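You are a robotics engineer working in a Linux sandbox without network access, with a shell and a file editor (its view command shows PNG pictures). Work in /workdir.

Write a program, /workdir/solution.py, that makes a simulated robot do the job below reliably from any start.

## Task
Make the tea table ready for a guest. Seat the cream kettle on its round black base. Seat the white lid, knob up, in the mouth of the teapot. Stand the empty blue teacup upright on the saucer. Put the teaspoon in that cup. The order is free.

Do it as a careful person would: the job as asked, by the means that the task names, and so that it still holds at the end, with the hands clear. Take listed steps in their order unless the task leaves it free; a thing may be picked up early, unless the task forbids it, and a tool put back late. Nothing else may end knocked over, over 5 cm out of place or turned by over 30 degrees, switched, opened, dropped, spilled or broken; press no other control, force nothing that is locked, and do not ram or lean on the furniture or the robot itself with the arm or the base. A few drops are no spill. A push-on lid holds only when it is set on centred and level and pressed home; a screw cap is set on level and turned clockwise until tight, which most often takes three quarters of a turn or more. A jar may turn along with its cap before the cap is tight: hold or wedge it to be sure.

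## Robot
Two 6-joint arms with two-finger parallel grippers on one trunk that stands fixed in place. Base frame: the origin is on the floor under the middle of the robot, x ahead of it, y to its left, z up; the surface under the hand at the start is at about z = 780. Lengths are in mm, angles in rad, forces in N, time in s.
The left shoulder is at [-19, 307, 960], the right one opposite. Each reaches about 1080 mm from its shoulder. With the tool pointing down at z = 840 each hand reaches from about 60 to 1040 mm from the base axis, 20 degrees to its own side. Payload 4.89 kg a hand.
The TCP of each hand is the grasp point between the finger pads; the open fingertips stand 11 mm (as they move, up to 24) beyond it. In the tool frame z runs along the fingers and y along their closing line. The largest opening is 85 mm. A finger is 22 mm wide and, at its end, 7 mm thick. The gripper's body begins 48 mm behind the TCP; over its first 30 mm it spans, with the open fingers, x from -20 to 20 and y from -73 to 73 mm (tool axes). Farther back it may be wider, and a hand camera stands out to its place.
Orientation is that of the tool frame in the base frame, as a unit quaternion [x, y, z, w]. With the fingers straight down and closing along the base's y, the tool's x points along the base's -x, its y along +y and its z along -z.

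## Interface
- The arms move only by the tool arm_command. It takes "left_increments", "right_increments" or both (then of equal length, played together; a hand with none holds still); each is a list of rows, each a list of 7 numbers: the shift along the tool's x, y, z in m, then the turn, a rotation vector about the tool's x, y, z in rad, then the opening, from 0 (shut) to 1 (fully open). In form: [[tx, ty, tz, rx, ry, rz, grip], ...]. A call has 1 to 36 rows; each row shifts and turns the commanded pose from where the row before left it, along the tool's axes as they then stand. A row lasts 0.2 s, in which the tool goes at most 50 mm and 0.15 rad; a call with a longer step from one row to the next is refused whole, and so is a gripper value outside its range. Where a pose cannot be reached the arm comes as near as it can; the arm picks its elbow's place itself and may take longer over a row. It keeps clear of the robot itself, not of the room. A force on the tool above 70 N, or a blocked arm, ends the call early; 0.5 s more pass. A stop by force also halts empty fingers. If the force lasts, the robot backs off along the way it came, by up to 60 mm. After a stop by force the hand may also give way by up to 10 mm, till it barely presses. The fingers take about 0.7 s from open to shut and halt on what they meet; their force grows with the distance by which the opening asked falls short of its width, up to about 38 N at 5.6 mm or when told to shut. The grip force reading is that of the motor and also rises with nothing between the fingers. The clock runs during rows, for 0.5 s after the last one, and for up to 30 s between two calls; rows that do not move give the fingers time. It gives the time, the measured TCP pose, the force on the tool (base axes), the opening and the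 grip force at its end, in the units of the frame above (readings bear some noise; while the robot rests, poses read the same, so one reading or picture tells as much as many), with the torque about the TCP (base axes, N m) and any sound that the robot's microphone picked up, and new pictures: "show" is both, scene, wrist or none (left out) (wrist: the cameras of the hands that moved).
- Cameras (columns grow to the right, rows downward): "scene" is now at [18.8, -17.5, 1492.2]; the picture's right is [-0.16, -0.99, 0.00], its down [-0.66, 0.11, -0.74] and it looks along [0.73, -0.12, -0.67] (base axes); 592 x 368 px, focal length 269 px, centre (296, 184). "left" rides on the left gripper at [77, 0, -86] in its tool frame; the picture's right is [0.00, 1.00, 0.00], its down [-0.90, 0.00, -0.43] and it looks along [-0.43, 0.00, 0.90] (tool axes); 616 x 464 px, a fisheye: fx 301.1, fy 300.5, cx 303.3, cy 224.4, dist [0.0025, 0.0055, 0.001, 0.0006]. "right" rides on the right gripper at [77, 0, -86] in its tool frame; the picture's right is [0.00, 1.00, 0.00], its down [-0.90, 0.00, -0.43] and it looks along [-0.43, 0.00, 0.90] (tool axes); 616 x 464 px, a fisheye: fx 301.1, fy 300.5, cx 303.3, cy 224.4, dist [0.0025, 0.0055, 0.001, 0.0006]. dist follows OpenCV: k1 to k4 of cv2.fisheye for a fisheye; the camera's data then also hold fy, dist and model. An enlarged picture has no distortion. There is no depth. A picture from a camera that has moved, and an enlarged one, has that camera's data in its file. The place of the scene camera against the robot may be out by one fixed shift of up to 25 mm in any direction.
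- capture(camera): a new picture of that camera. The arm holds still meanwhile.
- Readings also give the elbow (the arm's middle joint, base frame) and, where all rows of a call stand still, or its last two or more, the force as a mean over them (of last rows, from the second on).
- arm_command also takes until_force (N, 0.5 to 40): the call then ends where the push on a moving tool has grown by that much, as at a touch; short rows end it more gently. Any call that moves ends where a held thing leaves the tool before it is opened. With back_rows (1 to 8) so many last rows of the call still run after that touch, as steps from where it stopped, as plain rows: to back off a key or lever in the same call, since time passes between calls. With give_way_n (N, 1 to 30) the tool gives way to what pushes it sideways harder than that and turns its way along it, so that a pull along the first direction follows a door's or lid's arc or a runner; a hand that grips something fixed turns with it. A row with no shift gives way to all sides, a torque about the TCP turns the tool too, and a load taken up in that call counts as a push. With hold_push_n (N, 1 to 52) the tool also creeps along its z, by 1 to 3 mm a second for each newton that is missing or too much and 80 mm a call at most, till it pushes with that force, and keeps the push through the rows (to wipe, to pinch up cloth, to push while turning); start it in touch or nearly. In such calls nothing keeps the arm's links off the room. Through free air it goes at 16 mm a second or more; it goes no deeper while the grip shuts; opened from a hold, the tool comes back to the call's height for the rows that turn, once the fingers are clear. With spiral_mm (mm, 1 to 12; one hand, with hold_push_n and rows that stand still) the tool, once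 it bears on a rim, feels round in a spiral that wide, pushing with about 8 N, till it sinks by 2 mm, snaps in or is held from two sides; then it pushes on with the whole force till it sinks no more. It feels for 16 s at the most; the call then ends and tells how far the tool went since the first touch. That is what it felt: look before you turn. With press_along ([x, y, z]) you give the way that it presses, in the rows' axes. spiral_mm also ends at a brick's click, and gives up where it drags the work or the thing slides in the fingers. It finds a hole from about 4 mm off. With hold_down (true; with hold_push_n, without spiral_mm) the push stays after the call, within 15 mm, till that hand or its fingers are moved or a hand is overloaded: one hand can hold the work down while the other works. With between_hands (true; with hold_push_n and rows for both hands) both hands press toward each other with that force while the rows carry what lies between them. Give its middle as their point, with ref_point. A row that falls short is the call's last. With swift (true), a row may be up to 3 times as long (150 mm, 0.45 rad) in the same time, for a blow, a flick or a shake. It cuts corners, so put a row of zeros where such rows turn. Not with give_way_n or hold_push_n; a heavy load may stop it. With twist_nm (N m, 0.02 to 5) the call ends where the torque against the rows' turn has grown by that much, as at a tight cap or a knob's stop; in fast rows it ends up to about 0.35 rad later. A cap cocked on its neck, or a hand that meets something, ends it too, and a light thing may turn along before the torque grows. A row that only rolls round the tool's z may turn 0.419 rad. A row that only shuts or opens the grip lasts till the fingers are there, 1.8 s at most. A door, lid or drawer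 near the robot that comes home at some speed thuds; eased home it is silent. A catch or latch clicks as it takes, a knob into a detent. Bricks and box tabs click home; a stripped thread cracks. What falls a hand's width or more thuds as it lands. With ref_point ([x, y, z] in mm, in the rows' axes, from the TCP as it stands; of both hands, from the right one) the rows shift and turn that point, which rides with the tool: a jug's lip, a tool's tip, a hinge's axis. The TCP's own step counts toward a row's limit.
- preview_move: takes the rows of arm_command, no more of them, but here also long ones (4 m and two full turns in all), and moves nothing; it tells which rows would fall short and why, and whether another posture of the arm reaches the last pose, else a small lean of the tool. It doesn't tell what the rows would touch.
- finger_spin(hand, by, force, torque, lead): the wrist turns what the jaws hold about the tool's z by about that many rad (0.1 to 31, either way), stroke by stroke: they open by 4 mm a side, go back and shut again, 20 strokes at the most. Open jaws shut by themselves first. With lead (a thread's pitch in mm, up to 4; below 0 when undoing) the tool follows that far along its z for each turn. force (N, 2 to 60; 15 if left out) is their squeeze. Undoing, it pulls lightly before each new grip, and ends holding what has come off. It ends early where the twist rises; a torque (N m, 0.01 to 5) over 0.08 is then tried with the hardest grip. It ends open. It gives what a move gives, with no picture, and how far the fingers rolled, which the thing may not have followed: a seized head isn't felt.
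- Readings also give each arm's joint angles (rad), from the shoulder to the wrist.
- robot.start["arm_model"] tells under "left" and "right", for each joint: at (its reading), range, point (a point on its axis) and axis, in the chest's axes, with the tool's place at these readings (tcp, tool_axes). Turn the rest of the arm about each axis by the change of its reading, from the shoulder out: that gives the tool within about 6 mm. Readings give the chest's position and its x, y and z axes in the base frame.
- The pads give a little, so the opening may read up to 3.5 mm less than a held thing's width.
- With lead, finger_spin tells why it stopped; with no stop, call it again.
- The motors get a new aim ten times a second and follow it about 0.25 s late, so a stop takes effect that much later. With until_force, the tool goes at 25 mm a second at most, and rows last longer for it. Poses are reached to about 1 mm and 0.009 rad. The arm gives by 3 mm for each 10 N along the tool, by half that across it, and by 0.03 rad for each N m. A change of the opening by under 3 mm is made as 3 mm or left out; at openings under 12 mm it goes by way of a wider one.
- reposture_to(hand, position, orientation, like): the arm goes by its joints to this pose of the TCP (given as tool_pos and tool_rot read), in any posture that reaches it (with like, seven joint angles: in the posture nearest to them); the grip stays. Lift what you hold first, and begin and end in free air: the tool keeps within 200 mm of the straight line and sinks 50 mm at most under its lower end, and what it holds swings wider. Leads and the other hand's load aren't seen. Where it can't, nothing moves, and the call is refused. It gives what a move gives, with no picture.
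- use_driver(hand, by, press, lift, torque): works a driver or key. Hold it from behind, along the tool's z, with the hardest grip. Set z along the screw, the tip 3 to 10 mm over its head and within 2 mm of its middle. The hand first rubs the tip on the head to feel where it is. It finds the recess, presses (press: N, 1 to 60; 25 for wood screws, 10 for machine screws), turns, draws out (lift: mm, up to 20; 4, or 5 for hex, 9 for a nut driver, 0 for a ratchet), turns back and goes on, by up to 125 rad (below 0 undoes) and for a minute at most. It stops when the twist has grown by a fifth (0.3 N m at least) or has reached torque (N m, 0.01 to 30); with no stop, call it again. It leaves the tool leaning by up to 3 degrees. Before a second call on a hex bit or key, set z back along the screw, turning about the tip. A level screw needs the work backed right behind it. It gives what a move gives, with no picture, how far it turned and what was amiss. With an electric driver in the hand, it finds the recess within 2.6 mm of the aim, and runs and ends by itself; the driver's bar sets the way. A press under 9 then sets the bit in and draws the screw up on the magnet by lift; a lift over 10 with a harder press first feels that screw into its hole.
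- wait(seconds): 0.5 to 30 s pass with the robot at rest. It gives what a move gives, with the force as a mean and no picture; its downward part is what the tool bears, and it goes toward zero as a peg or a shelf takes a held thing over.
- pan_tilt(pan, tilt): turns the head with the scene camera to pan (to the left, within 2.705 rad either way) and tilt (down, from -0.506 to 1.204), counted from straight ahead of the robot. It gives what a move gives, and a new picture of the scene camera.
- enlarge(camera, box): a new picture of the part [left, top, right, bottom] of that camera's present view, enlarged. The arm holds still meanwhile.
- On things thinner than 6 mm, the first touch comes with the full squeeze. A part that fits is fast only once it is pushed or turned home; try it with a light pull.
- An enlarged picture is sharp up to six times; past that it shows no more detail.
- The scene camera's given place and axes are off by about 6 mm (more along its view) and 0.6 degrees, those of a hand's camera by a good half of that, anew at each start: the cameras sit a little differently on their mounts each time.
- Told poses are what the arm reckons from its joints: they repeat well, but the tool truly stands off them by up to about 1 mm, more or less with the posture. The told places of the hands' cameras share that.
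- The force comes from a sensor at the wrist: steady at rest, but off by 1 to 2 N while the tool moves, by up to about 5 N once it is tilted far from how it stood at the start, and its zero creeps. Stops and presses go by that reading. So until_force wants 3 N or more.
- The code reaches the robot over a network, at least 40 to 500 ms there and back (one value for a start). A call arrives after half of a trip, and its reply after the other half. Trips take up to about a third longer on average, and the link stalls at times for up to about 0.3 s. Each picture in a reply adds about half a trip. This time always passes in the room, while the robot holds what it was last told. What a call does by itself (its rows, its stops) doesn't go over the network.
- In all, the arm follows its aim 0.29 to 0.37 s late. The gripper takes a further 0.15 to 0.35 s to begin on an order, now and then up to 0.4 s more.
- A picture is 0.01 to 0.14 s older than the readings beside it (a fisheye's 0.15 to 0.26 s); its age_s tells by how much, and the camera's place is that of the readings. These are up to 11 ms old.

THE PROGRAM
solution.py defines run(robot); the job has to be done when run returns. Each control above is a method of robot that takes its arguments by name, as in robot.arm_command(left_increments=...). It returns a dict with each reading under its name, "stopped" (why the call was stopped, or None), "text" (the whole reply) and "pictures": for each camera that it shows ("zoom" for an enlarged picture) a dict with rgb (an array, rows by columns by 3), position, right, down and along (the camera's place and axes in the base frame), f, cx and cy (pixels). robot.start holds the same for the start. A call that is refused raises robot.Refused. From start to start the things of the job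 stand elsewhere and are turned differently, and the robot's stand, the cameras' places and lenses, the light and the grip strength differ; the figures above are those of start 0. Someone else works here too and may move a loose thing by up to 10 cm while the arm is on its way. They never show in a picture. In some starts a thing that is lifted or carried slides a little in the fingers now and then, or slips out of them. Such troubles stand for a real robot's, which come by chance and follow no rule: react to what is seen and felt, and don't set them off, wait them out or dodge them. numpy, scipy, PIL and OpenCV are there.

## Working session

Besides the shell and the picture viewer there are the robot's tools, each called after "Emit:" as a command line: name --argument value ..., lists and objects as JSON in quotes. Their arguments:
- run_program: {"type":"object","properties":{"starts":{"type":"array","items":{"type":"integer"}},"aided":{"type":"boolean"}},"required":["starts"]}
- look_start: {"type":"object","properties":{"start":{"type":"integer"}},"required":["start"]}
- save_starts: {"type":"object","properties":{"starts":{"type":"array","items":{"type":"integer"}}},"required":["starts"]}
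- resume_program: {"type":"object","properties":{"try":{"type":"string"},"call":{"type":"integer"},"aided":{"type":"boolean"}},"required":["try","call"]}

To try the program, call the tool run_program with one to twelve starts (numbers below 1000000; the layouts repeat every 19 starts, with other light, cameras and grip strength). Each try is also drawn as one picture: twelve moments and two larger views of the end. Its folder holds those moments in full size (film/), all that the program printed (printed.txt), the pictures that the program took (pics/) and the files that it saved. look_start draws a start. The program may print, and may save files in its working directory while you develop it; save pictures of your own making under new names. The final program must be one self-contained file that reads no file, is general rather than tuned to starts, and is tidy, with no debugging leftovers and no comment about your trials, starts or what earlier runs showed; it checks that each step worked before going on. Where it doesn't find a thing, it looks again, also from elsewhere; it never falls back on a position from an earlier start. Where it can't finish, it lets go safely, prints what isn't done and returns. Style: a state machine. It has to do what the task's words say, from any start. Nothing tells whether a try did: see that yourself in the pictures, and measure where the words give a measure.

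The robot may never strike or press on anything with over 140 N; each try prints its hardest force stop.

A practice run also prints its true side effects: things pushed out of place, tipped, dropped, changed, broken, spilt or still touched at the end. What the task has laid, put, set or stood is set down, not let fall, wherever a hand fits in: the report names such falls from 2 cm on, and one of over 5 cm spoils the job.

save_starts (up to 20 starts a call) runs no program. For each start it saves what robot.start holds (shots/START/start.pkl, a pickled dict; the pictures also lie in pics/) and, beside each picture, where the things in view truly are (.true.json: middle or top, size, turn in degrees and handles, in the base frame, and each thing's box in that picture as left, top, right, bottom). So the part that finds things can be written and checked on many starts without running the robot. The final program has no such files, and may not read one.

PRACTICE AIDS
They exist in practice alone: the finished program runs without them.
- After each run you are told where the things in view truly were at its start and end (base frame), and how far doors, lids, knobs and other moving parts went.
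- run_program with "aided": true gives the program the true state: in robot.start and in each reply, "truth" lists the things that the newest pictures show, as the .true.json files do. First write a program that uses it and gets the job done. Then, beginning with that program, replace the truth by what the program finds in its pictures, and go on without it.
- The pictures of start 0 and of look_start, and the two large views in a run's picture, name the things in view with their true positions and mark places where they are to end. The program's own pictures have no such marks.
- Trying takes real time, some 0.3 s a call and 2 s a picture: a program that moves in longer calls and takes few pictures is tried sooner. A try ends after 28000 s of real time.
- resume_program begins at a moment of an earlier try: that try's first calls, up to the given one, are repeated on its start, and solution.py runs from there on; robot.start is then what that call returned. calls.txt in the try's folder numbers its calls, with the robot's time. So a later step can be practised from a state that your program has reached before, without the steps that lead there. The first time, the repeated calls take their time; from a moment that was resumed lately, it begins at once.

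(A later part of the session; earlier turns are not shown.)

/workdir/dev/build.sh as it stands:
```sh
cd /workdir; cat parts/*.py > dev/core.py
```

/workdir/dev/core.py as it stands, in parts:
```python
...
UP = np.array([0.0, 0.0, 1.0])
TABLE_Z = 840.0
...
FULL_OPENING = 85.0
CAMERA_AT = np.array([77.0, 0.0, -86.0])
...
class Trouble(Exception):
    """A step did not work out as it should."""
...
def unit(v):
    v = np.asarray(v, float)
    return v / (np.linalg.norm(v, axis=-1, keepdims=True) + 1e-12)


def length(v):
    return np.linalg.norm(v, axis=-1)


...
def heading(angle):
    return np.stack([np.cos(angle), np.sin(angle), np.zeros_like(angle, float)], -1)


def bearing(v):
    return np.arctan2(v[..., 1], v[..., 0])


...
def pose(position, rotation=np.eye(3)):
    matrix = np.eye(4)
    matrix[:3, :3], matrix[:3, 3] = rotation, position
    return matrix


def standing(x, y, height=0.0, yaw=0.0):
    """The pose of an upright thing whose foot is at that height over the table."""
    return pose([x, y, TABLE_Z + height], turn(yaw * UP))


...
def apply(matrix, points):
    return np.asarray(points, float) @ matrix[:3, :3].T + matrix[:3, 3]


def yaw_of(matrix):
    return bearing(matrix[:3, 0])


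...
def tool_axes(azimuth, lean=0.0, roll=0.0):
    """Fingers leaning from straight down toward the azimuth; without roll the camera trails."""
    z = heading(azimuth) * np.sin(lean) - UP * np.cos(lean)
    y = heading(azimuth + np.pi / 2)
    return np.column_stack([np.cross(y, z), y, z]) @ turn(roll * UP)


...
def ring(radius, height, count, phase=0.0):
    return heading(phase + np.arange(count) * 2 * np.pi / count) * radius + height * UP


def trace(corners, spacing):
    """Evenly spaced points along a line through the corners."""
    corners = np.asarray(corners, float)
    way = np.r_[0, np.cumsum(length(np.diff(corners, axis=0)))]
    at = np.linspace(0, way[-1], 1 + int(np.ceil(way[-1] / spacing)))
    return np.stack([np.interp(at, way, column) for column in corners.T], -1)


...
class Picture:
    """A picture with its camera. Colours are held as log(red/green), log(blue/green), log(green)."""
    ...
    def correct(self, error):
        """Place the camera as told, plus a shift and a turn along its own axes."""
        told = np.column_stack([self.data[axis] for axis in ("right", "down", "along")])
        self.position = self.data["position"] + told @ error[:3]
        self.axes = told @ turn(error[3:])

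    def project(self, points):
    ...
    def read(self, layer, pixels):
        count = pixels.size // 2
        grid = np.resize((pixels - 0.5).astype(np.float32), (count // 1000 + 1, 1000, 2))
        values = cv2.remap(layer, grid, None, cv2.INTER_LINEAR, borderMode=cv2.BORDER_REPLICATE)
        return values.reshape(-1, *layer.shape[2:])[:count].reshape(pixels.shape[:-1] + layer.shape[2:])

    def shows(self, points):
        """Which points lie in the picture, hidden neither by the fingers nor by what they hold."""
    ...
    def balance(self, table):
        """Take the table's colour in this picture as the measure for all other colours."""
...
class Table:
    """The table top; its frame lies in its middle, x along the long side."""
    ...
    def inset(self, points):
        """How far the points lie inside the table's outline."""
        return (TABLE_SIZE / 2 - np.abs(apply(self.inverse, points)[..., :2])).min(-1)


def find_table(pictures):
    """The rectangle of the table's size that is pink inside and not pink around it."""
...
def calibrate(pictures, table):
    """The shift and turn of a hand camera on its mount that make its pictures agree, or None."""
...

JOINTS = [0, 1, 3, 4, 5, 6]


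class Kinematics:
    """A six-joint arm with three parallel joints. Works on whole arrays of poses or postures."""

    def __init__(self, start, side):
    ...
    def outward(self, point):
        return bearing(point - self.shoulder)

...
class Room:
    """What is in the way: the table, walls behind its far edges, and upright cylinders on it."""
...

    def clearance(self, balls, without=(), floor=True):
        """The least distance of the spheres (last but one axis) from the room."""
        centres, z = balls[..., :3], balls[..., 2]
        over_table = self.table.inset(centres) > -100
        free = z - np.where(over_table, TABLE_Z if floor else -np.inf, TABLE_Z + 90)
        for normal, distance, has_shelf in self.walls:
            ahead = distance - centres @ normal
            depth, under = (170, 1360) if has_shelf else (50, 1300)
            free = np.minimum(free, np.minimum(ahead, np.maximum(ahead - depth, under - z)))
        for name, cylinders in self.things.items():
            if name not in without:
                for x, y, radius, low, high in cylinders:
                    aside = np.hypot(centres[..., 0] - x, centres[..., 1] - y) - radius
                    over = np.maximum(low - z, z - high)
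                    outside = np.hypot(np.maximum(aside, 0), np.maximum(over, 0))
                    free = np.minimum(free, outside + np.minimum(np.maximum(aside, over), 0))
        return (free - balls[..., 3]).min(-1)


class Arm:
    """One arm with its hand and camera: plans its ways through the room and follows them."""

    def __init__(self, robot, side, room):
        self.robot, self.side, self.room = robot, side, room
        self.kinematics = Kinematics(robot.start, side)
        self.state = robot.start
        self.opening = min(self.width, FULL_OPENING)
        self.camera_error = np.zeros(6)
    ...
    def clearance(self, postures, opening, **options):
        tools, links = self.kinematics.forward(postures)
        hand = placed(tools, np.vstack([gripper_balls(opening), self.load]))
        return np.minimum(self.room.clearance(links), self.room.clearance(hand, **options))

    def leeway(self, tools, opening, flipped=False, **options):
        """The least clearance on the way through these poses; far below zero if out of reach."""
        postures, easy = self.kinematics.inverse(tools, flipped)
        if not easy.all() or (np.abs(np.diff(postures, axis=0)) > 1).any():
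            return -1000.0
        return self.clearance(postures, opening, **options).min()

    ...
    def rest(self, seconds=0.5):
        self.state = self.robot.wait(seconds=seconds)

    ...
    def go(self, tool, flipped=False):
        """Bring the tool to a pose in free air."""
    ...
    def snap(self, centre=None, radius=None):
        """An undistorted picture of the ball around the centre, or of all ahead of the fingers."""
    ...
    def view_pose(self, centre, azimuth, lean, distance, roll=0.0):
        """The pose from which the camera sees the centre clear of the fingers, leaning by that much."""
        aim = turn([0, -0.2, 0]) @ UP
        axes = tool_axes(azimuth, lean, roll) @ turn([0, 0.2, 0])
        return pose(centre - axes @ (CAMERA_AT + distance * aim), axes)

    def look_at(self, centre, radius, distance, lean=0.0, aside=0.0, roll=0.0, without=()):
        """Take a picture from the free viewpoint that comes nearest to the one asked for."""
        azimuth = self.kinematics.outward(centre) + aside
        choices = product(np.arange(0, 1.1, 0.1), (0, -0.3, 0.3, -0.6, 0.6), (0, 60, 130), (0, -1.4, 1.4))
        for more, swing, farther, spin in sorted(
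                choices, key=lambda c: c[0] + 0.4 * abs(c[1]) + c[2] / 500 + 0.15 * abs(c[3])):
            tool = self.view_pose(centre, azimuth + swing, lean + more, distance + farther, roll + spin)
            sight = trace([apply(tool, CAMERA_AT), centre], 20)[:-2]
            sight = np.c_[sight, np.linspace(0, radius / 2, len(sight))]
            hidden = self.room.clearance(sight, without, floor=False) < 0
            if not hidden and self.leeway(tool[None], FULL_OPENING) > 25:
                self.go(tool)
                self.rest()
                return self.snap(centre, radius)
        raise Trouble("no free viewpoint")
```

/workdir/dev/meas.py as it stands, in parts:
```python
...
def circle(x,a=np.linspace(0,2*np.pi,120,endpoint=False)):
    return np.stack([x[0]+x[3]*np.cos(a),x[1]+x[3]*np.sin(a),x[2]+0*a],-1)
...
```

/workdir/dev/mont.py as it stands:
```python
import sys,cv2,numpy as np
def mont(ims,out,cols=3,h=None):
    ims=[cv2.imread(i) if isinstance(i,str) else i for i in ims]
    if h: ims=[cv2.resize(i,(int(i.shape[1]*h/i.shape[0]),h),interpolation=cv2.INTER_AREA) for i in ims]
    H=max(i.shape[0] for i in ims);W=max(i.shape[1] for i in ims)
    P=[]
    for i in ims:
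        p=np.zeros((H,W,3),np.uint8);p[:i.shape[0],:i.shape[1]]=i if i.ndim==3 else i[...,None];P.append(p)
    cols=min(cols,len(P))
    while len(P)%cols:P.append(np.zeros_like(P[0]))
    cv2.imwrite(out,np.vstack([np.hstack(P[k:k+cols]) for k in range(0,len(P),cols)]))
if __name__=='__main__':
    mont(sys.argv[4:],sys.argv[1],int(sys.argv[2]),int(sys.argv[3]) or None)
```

View /tmp/v2.png

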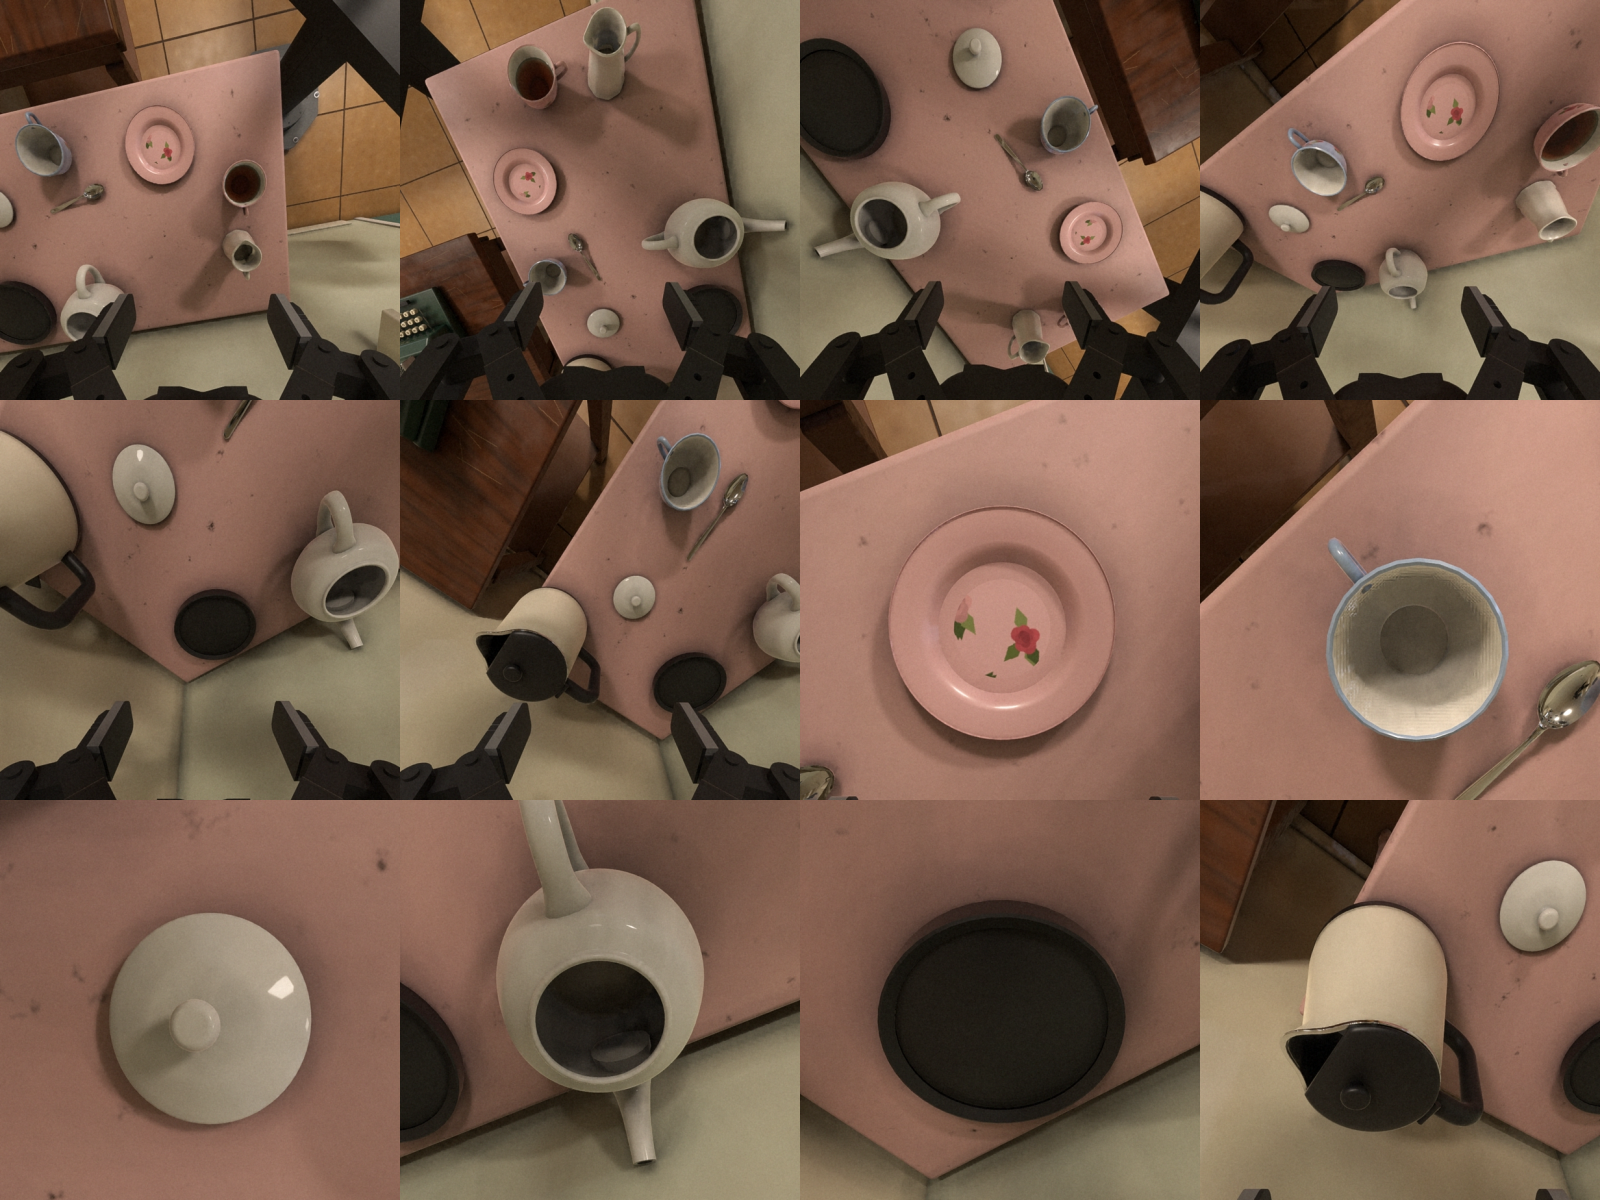

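```bash
cd /workdir && python3 - <<'EOF'
import re
p='parts/50_arm.py'; s=open(p).read()
old=s[s.index("    def clearance(self, balls, without=(), floor=True):"):s.index("class Arm:")]
new='''    def clearance(self, balls, without=(), floor=True):
        """The least distance of the spheres (last but one axis) from the room."""
        centres, z = balls[..., :3], balls[..., 2]
        over_table = self.table.inset(centres) > -100
        free = z - np.where(over_table, TABLE_Z if floor else -np.inf, TABLE_Z + 90)
        for normal, distance, has_shelf in self.walls:
            ahead = distance - centres @ normal
            depth, under = (170, 1360) if has_shelf else (50, 1300)
            free = np.minimum(free, np.minimum(ahead, np.maximum(ahead - depth, under - z)))
        return (np.minimum(free, self.distance(centres, without)) - balls[..., 3]).min(-1)

    def distance(self, points, without=()):
        """How far each point is from the things on the table."""
        free = np.full(points.shape[:-1], np.inf)
        for name, cylinders in self.things.items():
            if name not in without:
                for x, y, radius, low, high in cylinders:
                    aside = np.hypot(points[..., 0] - x, points[..., 1] - y) - radius
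                    over = np.maximum(low - points[..., 2], points[..., 2] - high)
                    outside = np.hypot(np.maximum(aside, 0), np.maximum(over, 0))
                    free = np.minimum(free, outside + np.minimum(np.maximum(aside, over), 0))
        return free


'''
s=s.replace(old,new)
old=s[s.index("    def look_at("):]
new='''    def look_at(self, centre, radius, distance, lean=0.0, aside=0.0, roll=0.0, without=()):
        """Take a picture from the free viewpoint that comes nearest to the one asked for."""
        azimuth = self.kinematics.outward(centre) + aside
        targets = centre + ring(radius / 2, 0.0, 8)
        best = (np.inf, None)
        for cost, more, swing, farther, spin in VIEW_CHANGES:
            if cost >= best[0]:
                break
            tool = self.view_pose(centre, azimuth + swing, lean + more, distance + farther, roll + spin)
            if self.leeway(tool[None], FULL_OPENING) > 25:
                sight = np.linspace(apply(tool, CAMERA_AT), targets, 25)[:-2]
                hidden = (self.room.distance(sight, without) < 0).any(0).mean()
                best = min(best, (cost + 1.5 * hidden, tool), key=lambda entry: entry[0])
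        if best[1] is None:
            raise Trouble("no free viewpoint")
        self.go(best[1])
        self.rest()
        return self.snap(centre, radius)


'''
s=s.replace(old,new)
s=s.replace('''JOINTS = [0, 1, 3, 4, 5, 6]
''','''JOINTS = [0, 1, 3, 4, 5, 6]
VIEW_CHANGES = sorted(
    (lean + 0.4 * abs(swing) + farther / 500 + 0.15 * abs(spin), lean, swing, farther, spin)
    for lean, swing, farther, spin in product(
        np.arange(0, 1.1, 0.1), (0, -0.3, 0.3, -0.6, 0.6), (0, 60, 130), (0, -1.4, 1.4)))
''')
open(p,'w').write(s)
EOF
sh dev/build.sh
cat > solution.py <<'EOF'
import sys,pickle; sys.path.insert(0,'/workdir/dev')
from core import *
np.set_printoptions(precision=2,suppress=True,linewidth=170)
SIDEVIEWS=True
def run(robot):
    s=robot.start
    P=[Picture(s['pictures']['scene'])]
    for side in ('left','right'):
        P.append(Picture(s['pictures'][side],pose(s[side+'_tool_pos'],Rotation.from_quat(s[side+'_tool_rot']).as_matrix())))
    table=find_table(P);room=Room(table)
    room.things['unseen']=[(*table.pose[:2,3],540,TABLE_Z,TABLE_Z+235)]
    sides=('left','right') if table.pose[1,3]>0 else ('right','left')
    A,B=(Arm(robot,x,room) for x in sides)
    B.go(pose(B.kinematics.shoulder+[340,170*B.kinematics.sign,240],tool_axes(0.)))
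    A.state=B.state
    S=[]
    for x,y,dist,lean,roll in [(-260,0,460,0,0),(-100,0,370,0,1.5),(-60,0,400,0,-1.5),(-60,0,440,.7,0),(40,120,480,0,0),(260,130,480,0,0),(260,-120,480,0,0)]:
        try: S.append(A.look_at(apply(table.pose,[x,y,0]),300,dist,lean,roll=roll,without=['unseen']))
        except Trouble as e: print('trouble',e)
    err=calibrate(S,table);print(err*[1,1,1,1e3,1e3,1e3]);A.camera_error=err
    T={}
    for r in [robot.start,A.state,robot.capture(camera='scene')]:
        for t in r['truth']:
            if t['name']=='floral teacup' and (abs(t['yaw']-45)<.5 and t['centre'][1]>-100 or t['centre'][0]<350 or t['centre'][2]>1000): continue
            T[t['name']]=t
    room.things={n:[(*t['centre'][:2],max(t['size'][:2])/2,TABLE_Z,t['foot_top_z'][1]+(35 if n=='kettle' else 0))] for n,t in T.items() if 'size' in t and t['centre'][2]<1000}
    room.things['x']=[(600,80,150,840,945)] if A.side=='right' else []
    C={};side=[]
    for n,rad,dist,lean in [('floral saucer',100,260,0),('floral teacup',85,250,.1),('teaspoon',100,250,0),('teapot lid',70,240,.2),('teapot',100,270,.1),('kettle base',125,330,.3),('kettle',170,420,.5)]:
        if n not in T: continue
        c=np.array(T[n]['centre'],float)
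        if n=='teapot': c[2]=955
        try: p=A.look_at(c,rad,dist,lean,without=[n,'x']);C[n]=(p.data,p.tool)
        except Trouble as e: print('trouble',n,e)
        if SIDEVIEWS:
            c=np.array(T[n]['centre'],float)
            for aside in (-.7,.5):
                try: p=A.look_at(c,rad*(1.5 if n=='teapot' else .9),dist+60,1.0,aside=aside,without=[n,'x']);side.append((n,p.data,p.tool))
                except Trouble as e: print('trouble',n,e)
    pickle.dump(dict(table=table.pose,side=A.side,survey=[(p.data,p.tool) for p in S],close=C,truth=T,err=err,sideviews=side),open('data.pkl','wb'))
EOF
```

```text
(no output)
```

Emit:
run_program --starts '[3]' --aided true

```text
start 3: the program ran to its end; ended at 120 s after 86 calls; force stops 0; side effects: none; picture: runs/011_start3/film.png
truly, at the start (base frame, mm): kettle middle [889.0, -516.0, 938.0], turned -156.0 degrees; kettle base middle [1137.0, -368.0, 851.0], turned 53.0 degrees; teapot lid middle [809.0, -267.0, 860.0], turned -120.0 degrees; teapot middle [956.0, -156.0, 899.0], turned 154.0 degrees; floral teacup middle [675.0, -346.0, 868.0], turned 26.0 degrees; floral saucer middle [530.0, -233.0, 849.0], turned 78.0 degrees; teaspoon middle [706.0, -86.0, 847.0], turned -33.0 degrees; floral teacup middle [582.0, 59.0, 868.0], turned 45.0 degrees; milk jug middle [688.0, 136.0, 890.0], turned 45.0 degrees; Q key middle [419.0, -654.0, 841.0], slid to -0.0 (shut 0.0, open 6.0); A key middle [397.0, -643.0, 833.0], slid to -0.0 (shut 0.0, open 6.0); Z key middle [375.0, -633.0, 825.0], slid to -0.0 (shut 0.0, open 6.0); W key middle [404.0, -669.0, 841.0], slid to -0.0 (shut 0.0, open 6.0); S key middle [383.0, -658.0, 833.0], slid to -0.0 (shut 0.0, open 6.0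); X key middle [361.0, -648.0, 825.0], slid to -0.0 (shut 0.0, open 6.0); E key middle [390.0, -684.0, 841.0], slid to -0.0 (shut 0.0, open 6.0)
truly, at the end (base frame, mm): kettle middle [889.0, -516.0, 938.0], turned -156.0 degrees; kettle base middle [1137.0, -368.0, 851.0], turned 53.0 degrees; teapot lid middle [809.0, -267.0, 860.0], turned -120.0 degrees; teapot middle [956.0, -156.0, 899.0], turned 154.0 degrees; floral teacup middle [675.0, -346.0, 868.0], turned 26.0 degrees; floral saucer middle [530.0, -233.0, 849.0], turned 78.0 degrees; teaspoon middle [706.0, -86.0, 847.0], turned -33.0 degrees; kettle lid middle [915.0, -505.0, 1039.0], turned to -0.0 degrees (shut 0.0, open 82.0); tea tin middle [805.0, -745.0, 1471.0], turned -134.0 degrees; bud vase middle [698.0, -844.0, 1480.0], turned -131.0 degrees; floral teacup middle [916.0, -637.0, 1448.0], turned -136.0 degrees; Q key middle [419.0, -654.0, 841.0], slid to -0.0 (shut 0.0, open 6.0); W key middle [404.0, -669.0, 841.0], slid to -0.0 (shut 0.0, open 6.0); typewriter carriage middle [443.0, -835.0, 883.0], slid to 0.1 (shut 0.0, open 56.0); A key middle [397.0, -643.0, 833.0], slid to -0.0 (shut 0.0, open 6.0); E key middle [390.0, -684.0, 841.0], slid to -0.0 (shut 0.0, open 6.0)
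truly, parts that move: Q key slides from 0 (shut) to 6 (open) mm: -0 at the start, -0 to -0 on the way, -0 at the end; A key slides from 0 (shut) to 6 (open) mm: -0 at the start, -0 to -0 on the way, -0 at the end; Z key slides from 0 (shut) to 6 (open) mm: -0 at the start, -0 to -0 on the way, -0 at the end; W key slides from 0 (shut) to 6 (open) mm: -0 at the start, -0 to -0 on the way, -0 at the end; S key slides from 0 (shut) to 6 (open) mm: -0 at the start, -0 to -0 on the way, -0 at the end; X key slides from 0 (shut) to 6 (open) mm: -0 at the start, -0 to -0 on the way, -0 at the end; E key slides from 0 (shut) to 6 (open) mm: -0 at the start, -0 to -0 on the way, -0 at the end; D key slides from 0 (shut) to 6 (open) mm: -0 at the start, -0 to -0 on the way, -0 at the end
[-0.38 -1.68  1.68  7.77 -0.97 -4.32]
```

```bash
cd /workdir && ls runs && cat runs/011_start3/printed.txt && python3 - <<'EOF'
import sys,pickle; sys.path.insert(0,'/workdir/dev')
import numpy as np
from mont import mont
d=pickle.load(open('runs/011_start3/data.pkl','rb'))
print([x[0] for x in d['sideviews']], list(d['close']))
mont([np.ascontiguousarray(x[1]['rgb'][...,::-1]) for x in d['sideviews']],'/tmp/s3.png',4,400)
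EOF
```

```text
002_start1
003_start1
004_start11
005_start11
006_start11
007_start11
008_start11
010_start2
010_start7
011_start3
[-0.38 -1.68  1.68  7.77 -0.97 -4.32]
['floral saucer', 'floral saucer', 'floral teacup', 'floral teacup', 'teaspoon', 'teaspoon', 'teapot lid', 'teapot lid', 'teapot', 'teapot', 'kettle base', 'kettle base', 'kettle', 'kettle'] ['floral saucer', 'floral teacup', 'teaspoon', 'teapot lid', 'teapot', 'kettle base', 'kettle']
```

View /tmp/s3.png

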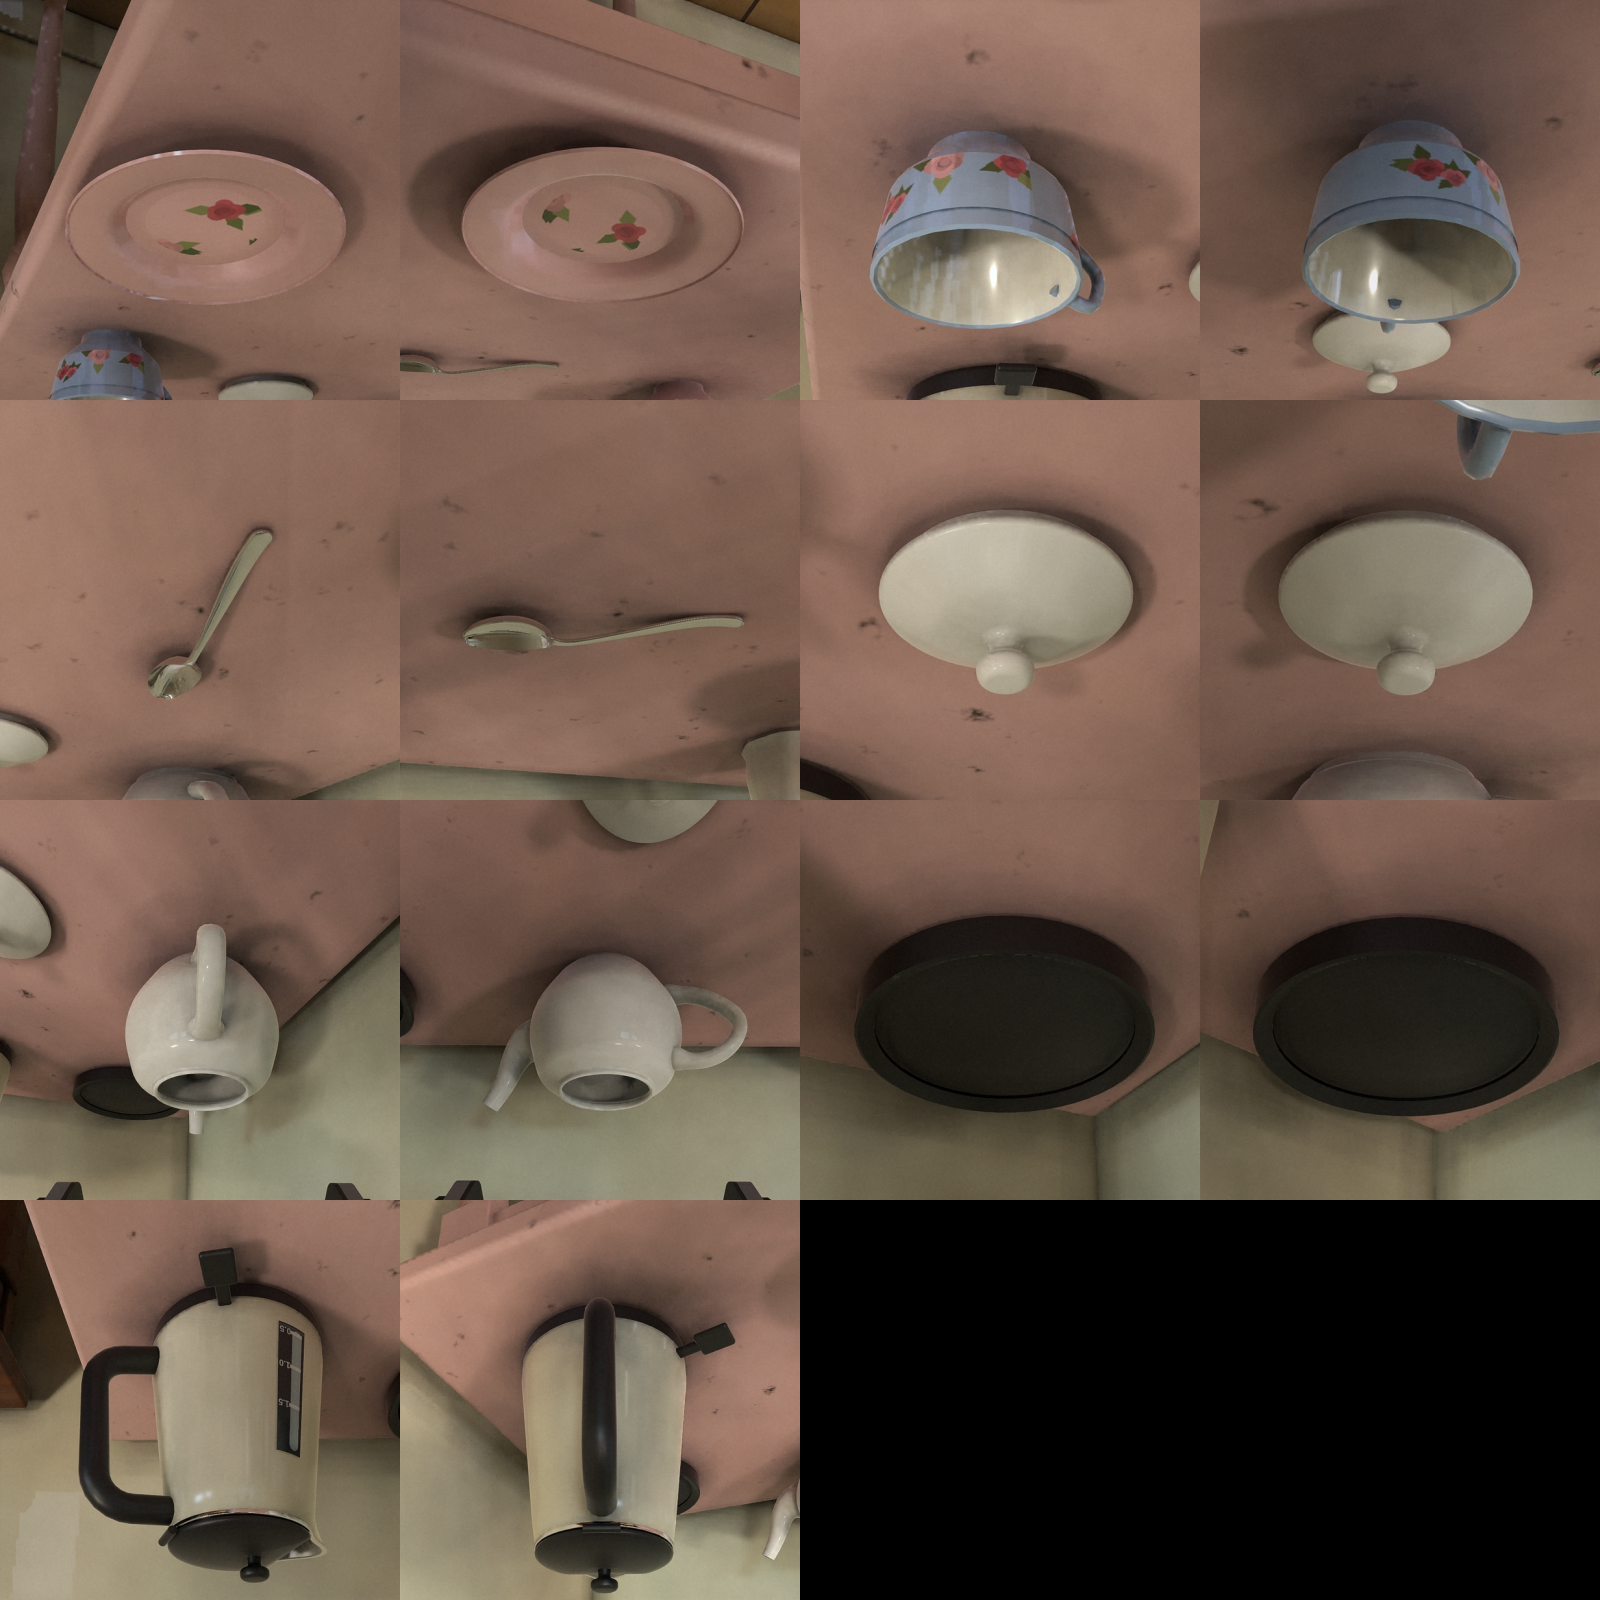

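```bash
cd /workdir && cat > parts/40_shapes.py <<'EOF'
# ---------------------------------------------------------------- the things and their shapes

def flat(corners, yaw=0.0):
    """Points given as (radius, height) in an upright plane through the axis."""
    radius, height = np.asarray(corners, float).T
    return radius[:, None] * heading(yaw) + height[:, None] * UP


def rings(corners, count):
    return np.concatenate([ring(radius, height, count, i) for i, (radius, height) in enumerate(corners)])


class Shape:
    """A round body with tubes on it. Its frame stands in the middle of its foot, x toward its handle.

    profile: (radius, height) from foot to top. rims: further circles that show as edges.
    tubes: (centre line, radius). patches: (colour, points) by which it is found.
    """

    def __init__(self, name, profile=(), rims=(), tubes=(), patches=(), marks=()):
        self.name, self.patches, self.marks = name, patches, marks
        self.profile = np.array(profile, float).reshape(-1, 2)
        self.tubes = [(trace(corners, 5.0), radius) for corners, radius in tubes]
        circles = [ring(radius, height, 24 + int(radius))[np.r_[:24 + int(radius), 0]] for radius, height in rims]
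        wires = self.tubes + [(circle, 0.0) for circle in circles]
        self.wire = np.concatenate([np.c_[(p[1:] + p[:-1]) / 2 if r else p[1:], unit(np.gradient(p, axis=0))[1:],
                                          np.full(len(p) - 1, r)] for p, r in wires])
        self.skin = np.concatenate([np.c_[p[::2], np.full(len(p[::2]), max(r, 2.0))] for p, r in self.tubes]
                                   + [np.c_[ring(max(r - 5, 0), z, 1 + int(r / 2.5)), np.full(1 + int(r / 2.5), 5.0)]
                                      for r, z in (trace(self.profile, 14.0) if len(self.profile) else [])])
        self.height = self.skin[:, 2].max()
        self.reach = (length(self.skin[:, :2]) + self.skin[:, 3]).max()

    def hides(self, eye, points):
        """Which points the round body hides from the eye."""
        if not len(self.profile):
            return np.zeros(len(points), bool)
        radius, height = self.profile.T

        def depth(p):
            return np.interp(p[..., 2], height, radius, -9, -9) - length(p[..., :2])

        way = points + np.arange(2.0, 2.5 * radius.max(), 3.0)[:, None, None] * unit(eye - points)
        return (depth(way) > 0.6).any(0) & (depth(points) < 12)

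    def contour(self, eye):
        """The points that the eye sees as edges, and at each the direction across the edge."""
        centres, tangents, radii = self.wire[:, :3], self.wire[:, 3:6], self.wire[:, 6:]
        across = unit(np.cross(tangents, eye - centres))
        thick = radii[:, 0] > 0
        points, normals = [centres + radii * across, (centres - radii * across)[thick]], [across, -across[thick]]
        if len(self.profile):
            outline = trace(self.profile, 3.0)
            radius, height = outline.T
            outward, upward = unit(np.gradient(outline, axis=0) @ [[0, -1], [1, 0]]).T
            cosine = (radius - upward * (eye[2] - height) / (outward + 1e-9)) / (length(eye[:2]) + 1e-9)
            on = np.abs(cosine) < 1
            for way in (-1, 1):
                side = heading(bearing(eye) + way * np.arccos(cosine[on]))
                points.append(side * radius[on, None] + UP * height[on, None])
                normals.append(side * outward[on, None] + UP * upward[on, None])
        points, normals = np.concatenate(points), np.concatenate(normals)
        free = ~self.hides(eye, points)
        return points[free], normals[free]

EOF
cat > dev/shapes0.py <<'EOF'
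from core import *
def mirror(half): 
    half=np.array(half,float); return np.r_[half,(half*[1,-1,1])[::-1]]
CUP=Shape('cup',[(20,0),(21,6),(33,11),(36,18),(40.3,55.3)],[(40.3,55.3),(37.7,55.6),(20,0)],[(flat([(40,47),(52,50),(63,44),(64,33),(54,22),(36,17)]),3.5)])
SAUCER=Shape('saucer',[(40,0),(67.5,15.7)],[(67.5,15.7),(39.6,4.9)])
LID=Shape('lid',[(34,0),(34,6),(43,7),(43,9),(25,16),(7,20),(5,26),(9.5,31),(9.5,37),(7,40)],[(43,9)])
POT=Shape('teapot',[(42,0),(60,20),(70,50),(68,75),(56,100),(41,111),(41,117)],[(41,117),(37,117)],[(flat([(55,98),(80,102),(110,88),(122,65),(105,40),(66,30)]),8),(flat([(-66,45),(-90,60),(-105,90),(-120,115)]),8)])
BASE=Shape('base',[(89.5,0),(89.5,22)],[(89.5,22),(89.5,0),(79,22)])
KETTLE=Shape('kettle',[(78,0),(78,14),(62,196),(30,206),(0,208)],[(78,0),(78,14),(62,196)],[(flat([(62,178),(95,181),(112,177),(122,166),(125,150),(129,75),(125,58),(112,45),(78,35)]),11)])
SPOON=Shape('spoon',tubes=[(mirror([(-70,0,2),(-68,4,2),(-55,5,3),(-20,3.5,9),(15,2,12),(25,3,10),(32,11,9),(45,14.5,9),(60,11,10),(70,0,11)]),0.)])
SH={'floral saucer':(SAUCER,0),'floral teacup':(CUP,14),'teaspoon':(SPOON,0),'teapot lid':(LID,0),'teapot':(POT,-3),'kettle base':(BASE,0),'kettle':(KETTLE,34)}
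EOF
cat > dev/ds.py <<'EOF'
import sys,pickle; sys.path.insert(0,'/workdir/dev')
from core import *
from mont import mont
np.set_printoptions(precision=2,suppress=True,linewidth=170)
OFF={'floral saucer':0,'floral teacup':14,'teaspoon':0,'teapot lid':0,'teapot':-3,'kettle base':0,'kettle':34}
def true_pose(t):
    y=np.radians(t['yaw']); c=np.array(t['centre'],float)-OFF[t['name']]*heading(y)
    return standing(c[0],c[1],0,y)
def load(path):
    d=pickle.load(open(path,'rb'))
    table=Table(*d['table'][:2,3],yaw_of(d['table']))
    def mk(data,tool):
        p=Picture(data,tool);p.correct(d['err']);p.balance(table);return p
    d['T']=table;d['S']=[mk(*x) for x in d['survey']];d['C']={n:mk(*x) for n,x in d['close'].items()}
    d['V']=[(n,mk(a,b)) for n,a,b in d.get('sideviews',[])]
    d['P']={n:true_pose(t) for n,t in d['truth'].items() if n in OFF}
    return d
def overlay(pic,shape,place,scale=1,crop=True,flip=True,color=(0,255,0)):
    im=cv2.resize(np.ascontiguousarray(pic.data['rgb'][...,::-1]),None,fx=scale,fy=scale,interpolation=cv2.INTER_CUBIC)
    im=np.clip(255*(im/255.)**.75,0,255).astype(np.uint8)
    pts,nr=shape.contour(apply(np.linalg.inv(place),pic.position))
    w=apply(place,pts);w=w[pic.shows(w)]
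    if not len(w): return im
    px=pic.project(w)*scale-.5
    for u,v in px: cv2.circle(im,(int(u*16),int(v*16)),16,color,-1,cv2.LINE_AA,4)
    if crop:
        c=(px.min(0)+px.max(0))/2;h=(px.max(0)-px.min(0)).max()/2+25
        im=cv2.getRectSubPix(im,(int(2*h),int(2*h)),tuple(c))
    return np.ascontiguousarray(im[::-1,::-1]) if flip else im
EOF
sh dev/build.sh; cat > /tmp/o1.py <<'EOF'
import sys; sys.path.insert(0,'/workdir/dev')
from ds import *
from shapes0 import SH
d=load('/workdir/runs/011_start3/data.pkl')
ims=[]
for n in sys.argv[1:]:
    for p in [d['C'][n]]+[p for m,p in d['V'] if m==n]:
        ims.append(overlay(p,SH[n][0],d['P'][n]))
mont(ims,'/tmp/o.png',3,480)
EOF
python3 /tmp/o1.py 'floral teacup' 'teapot lid' teapot
```

```text
(no output)
```

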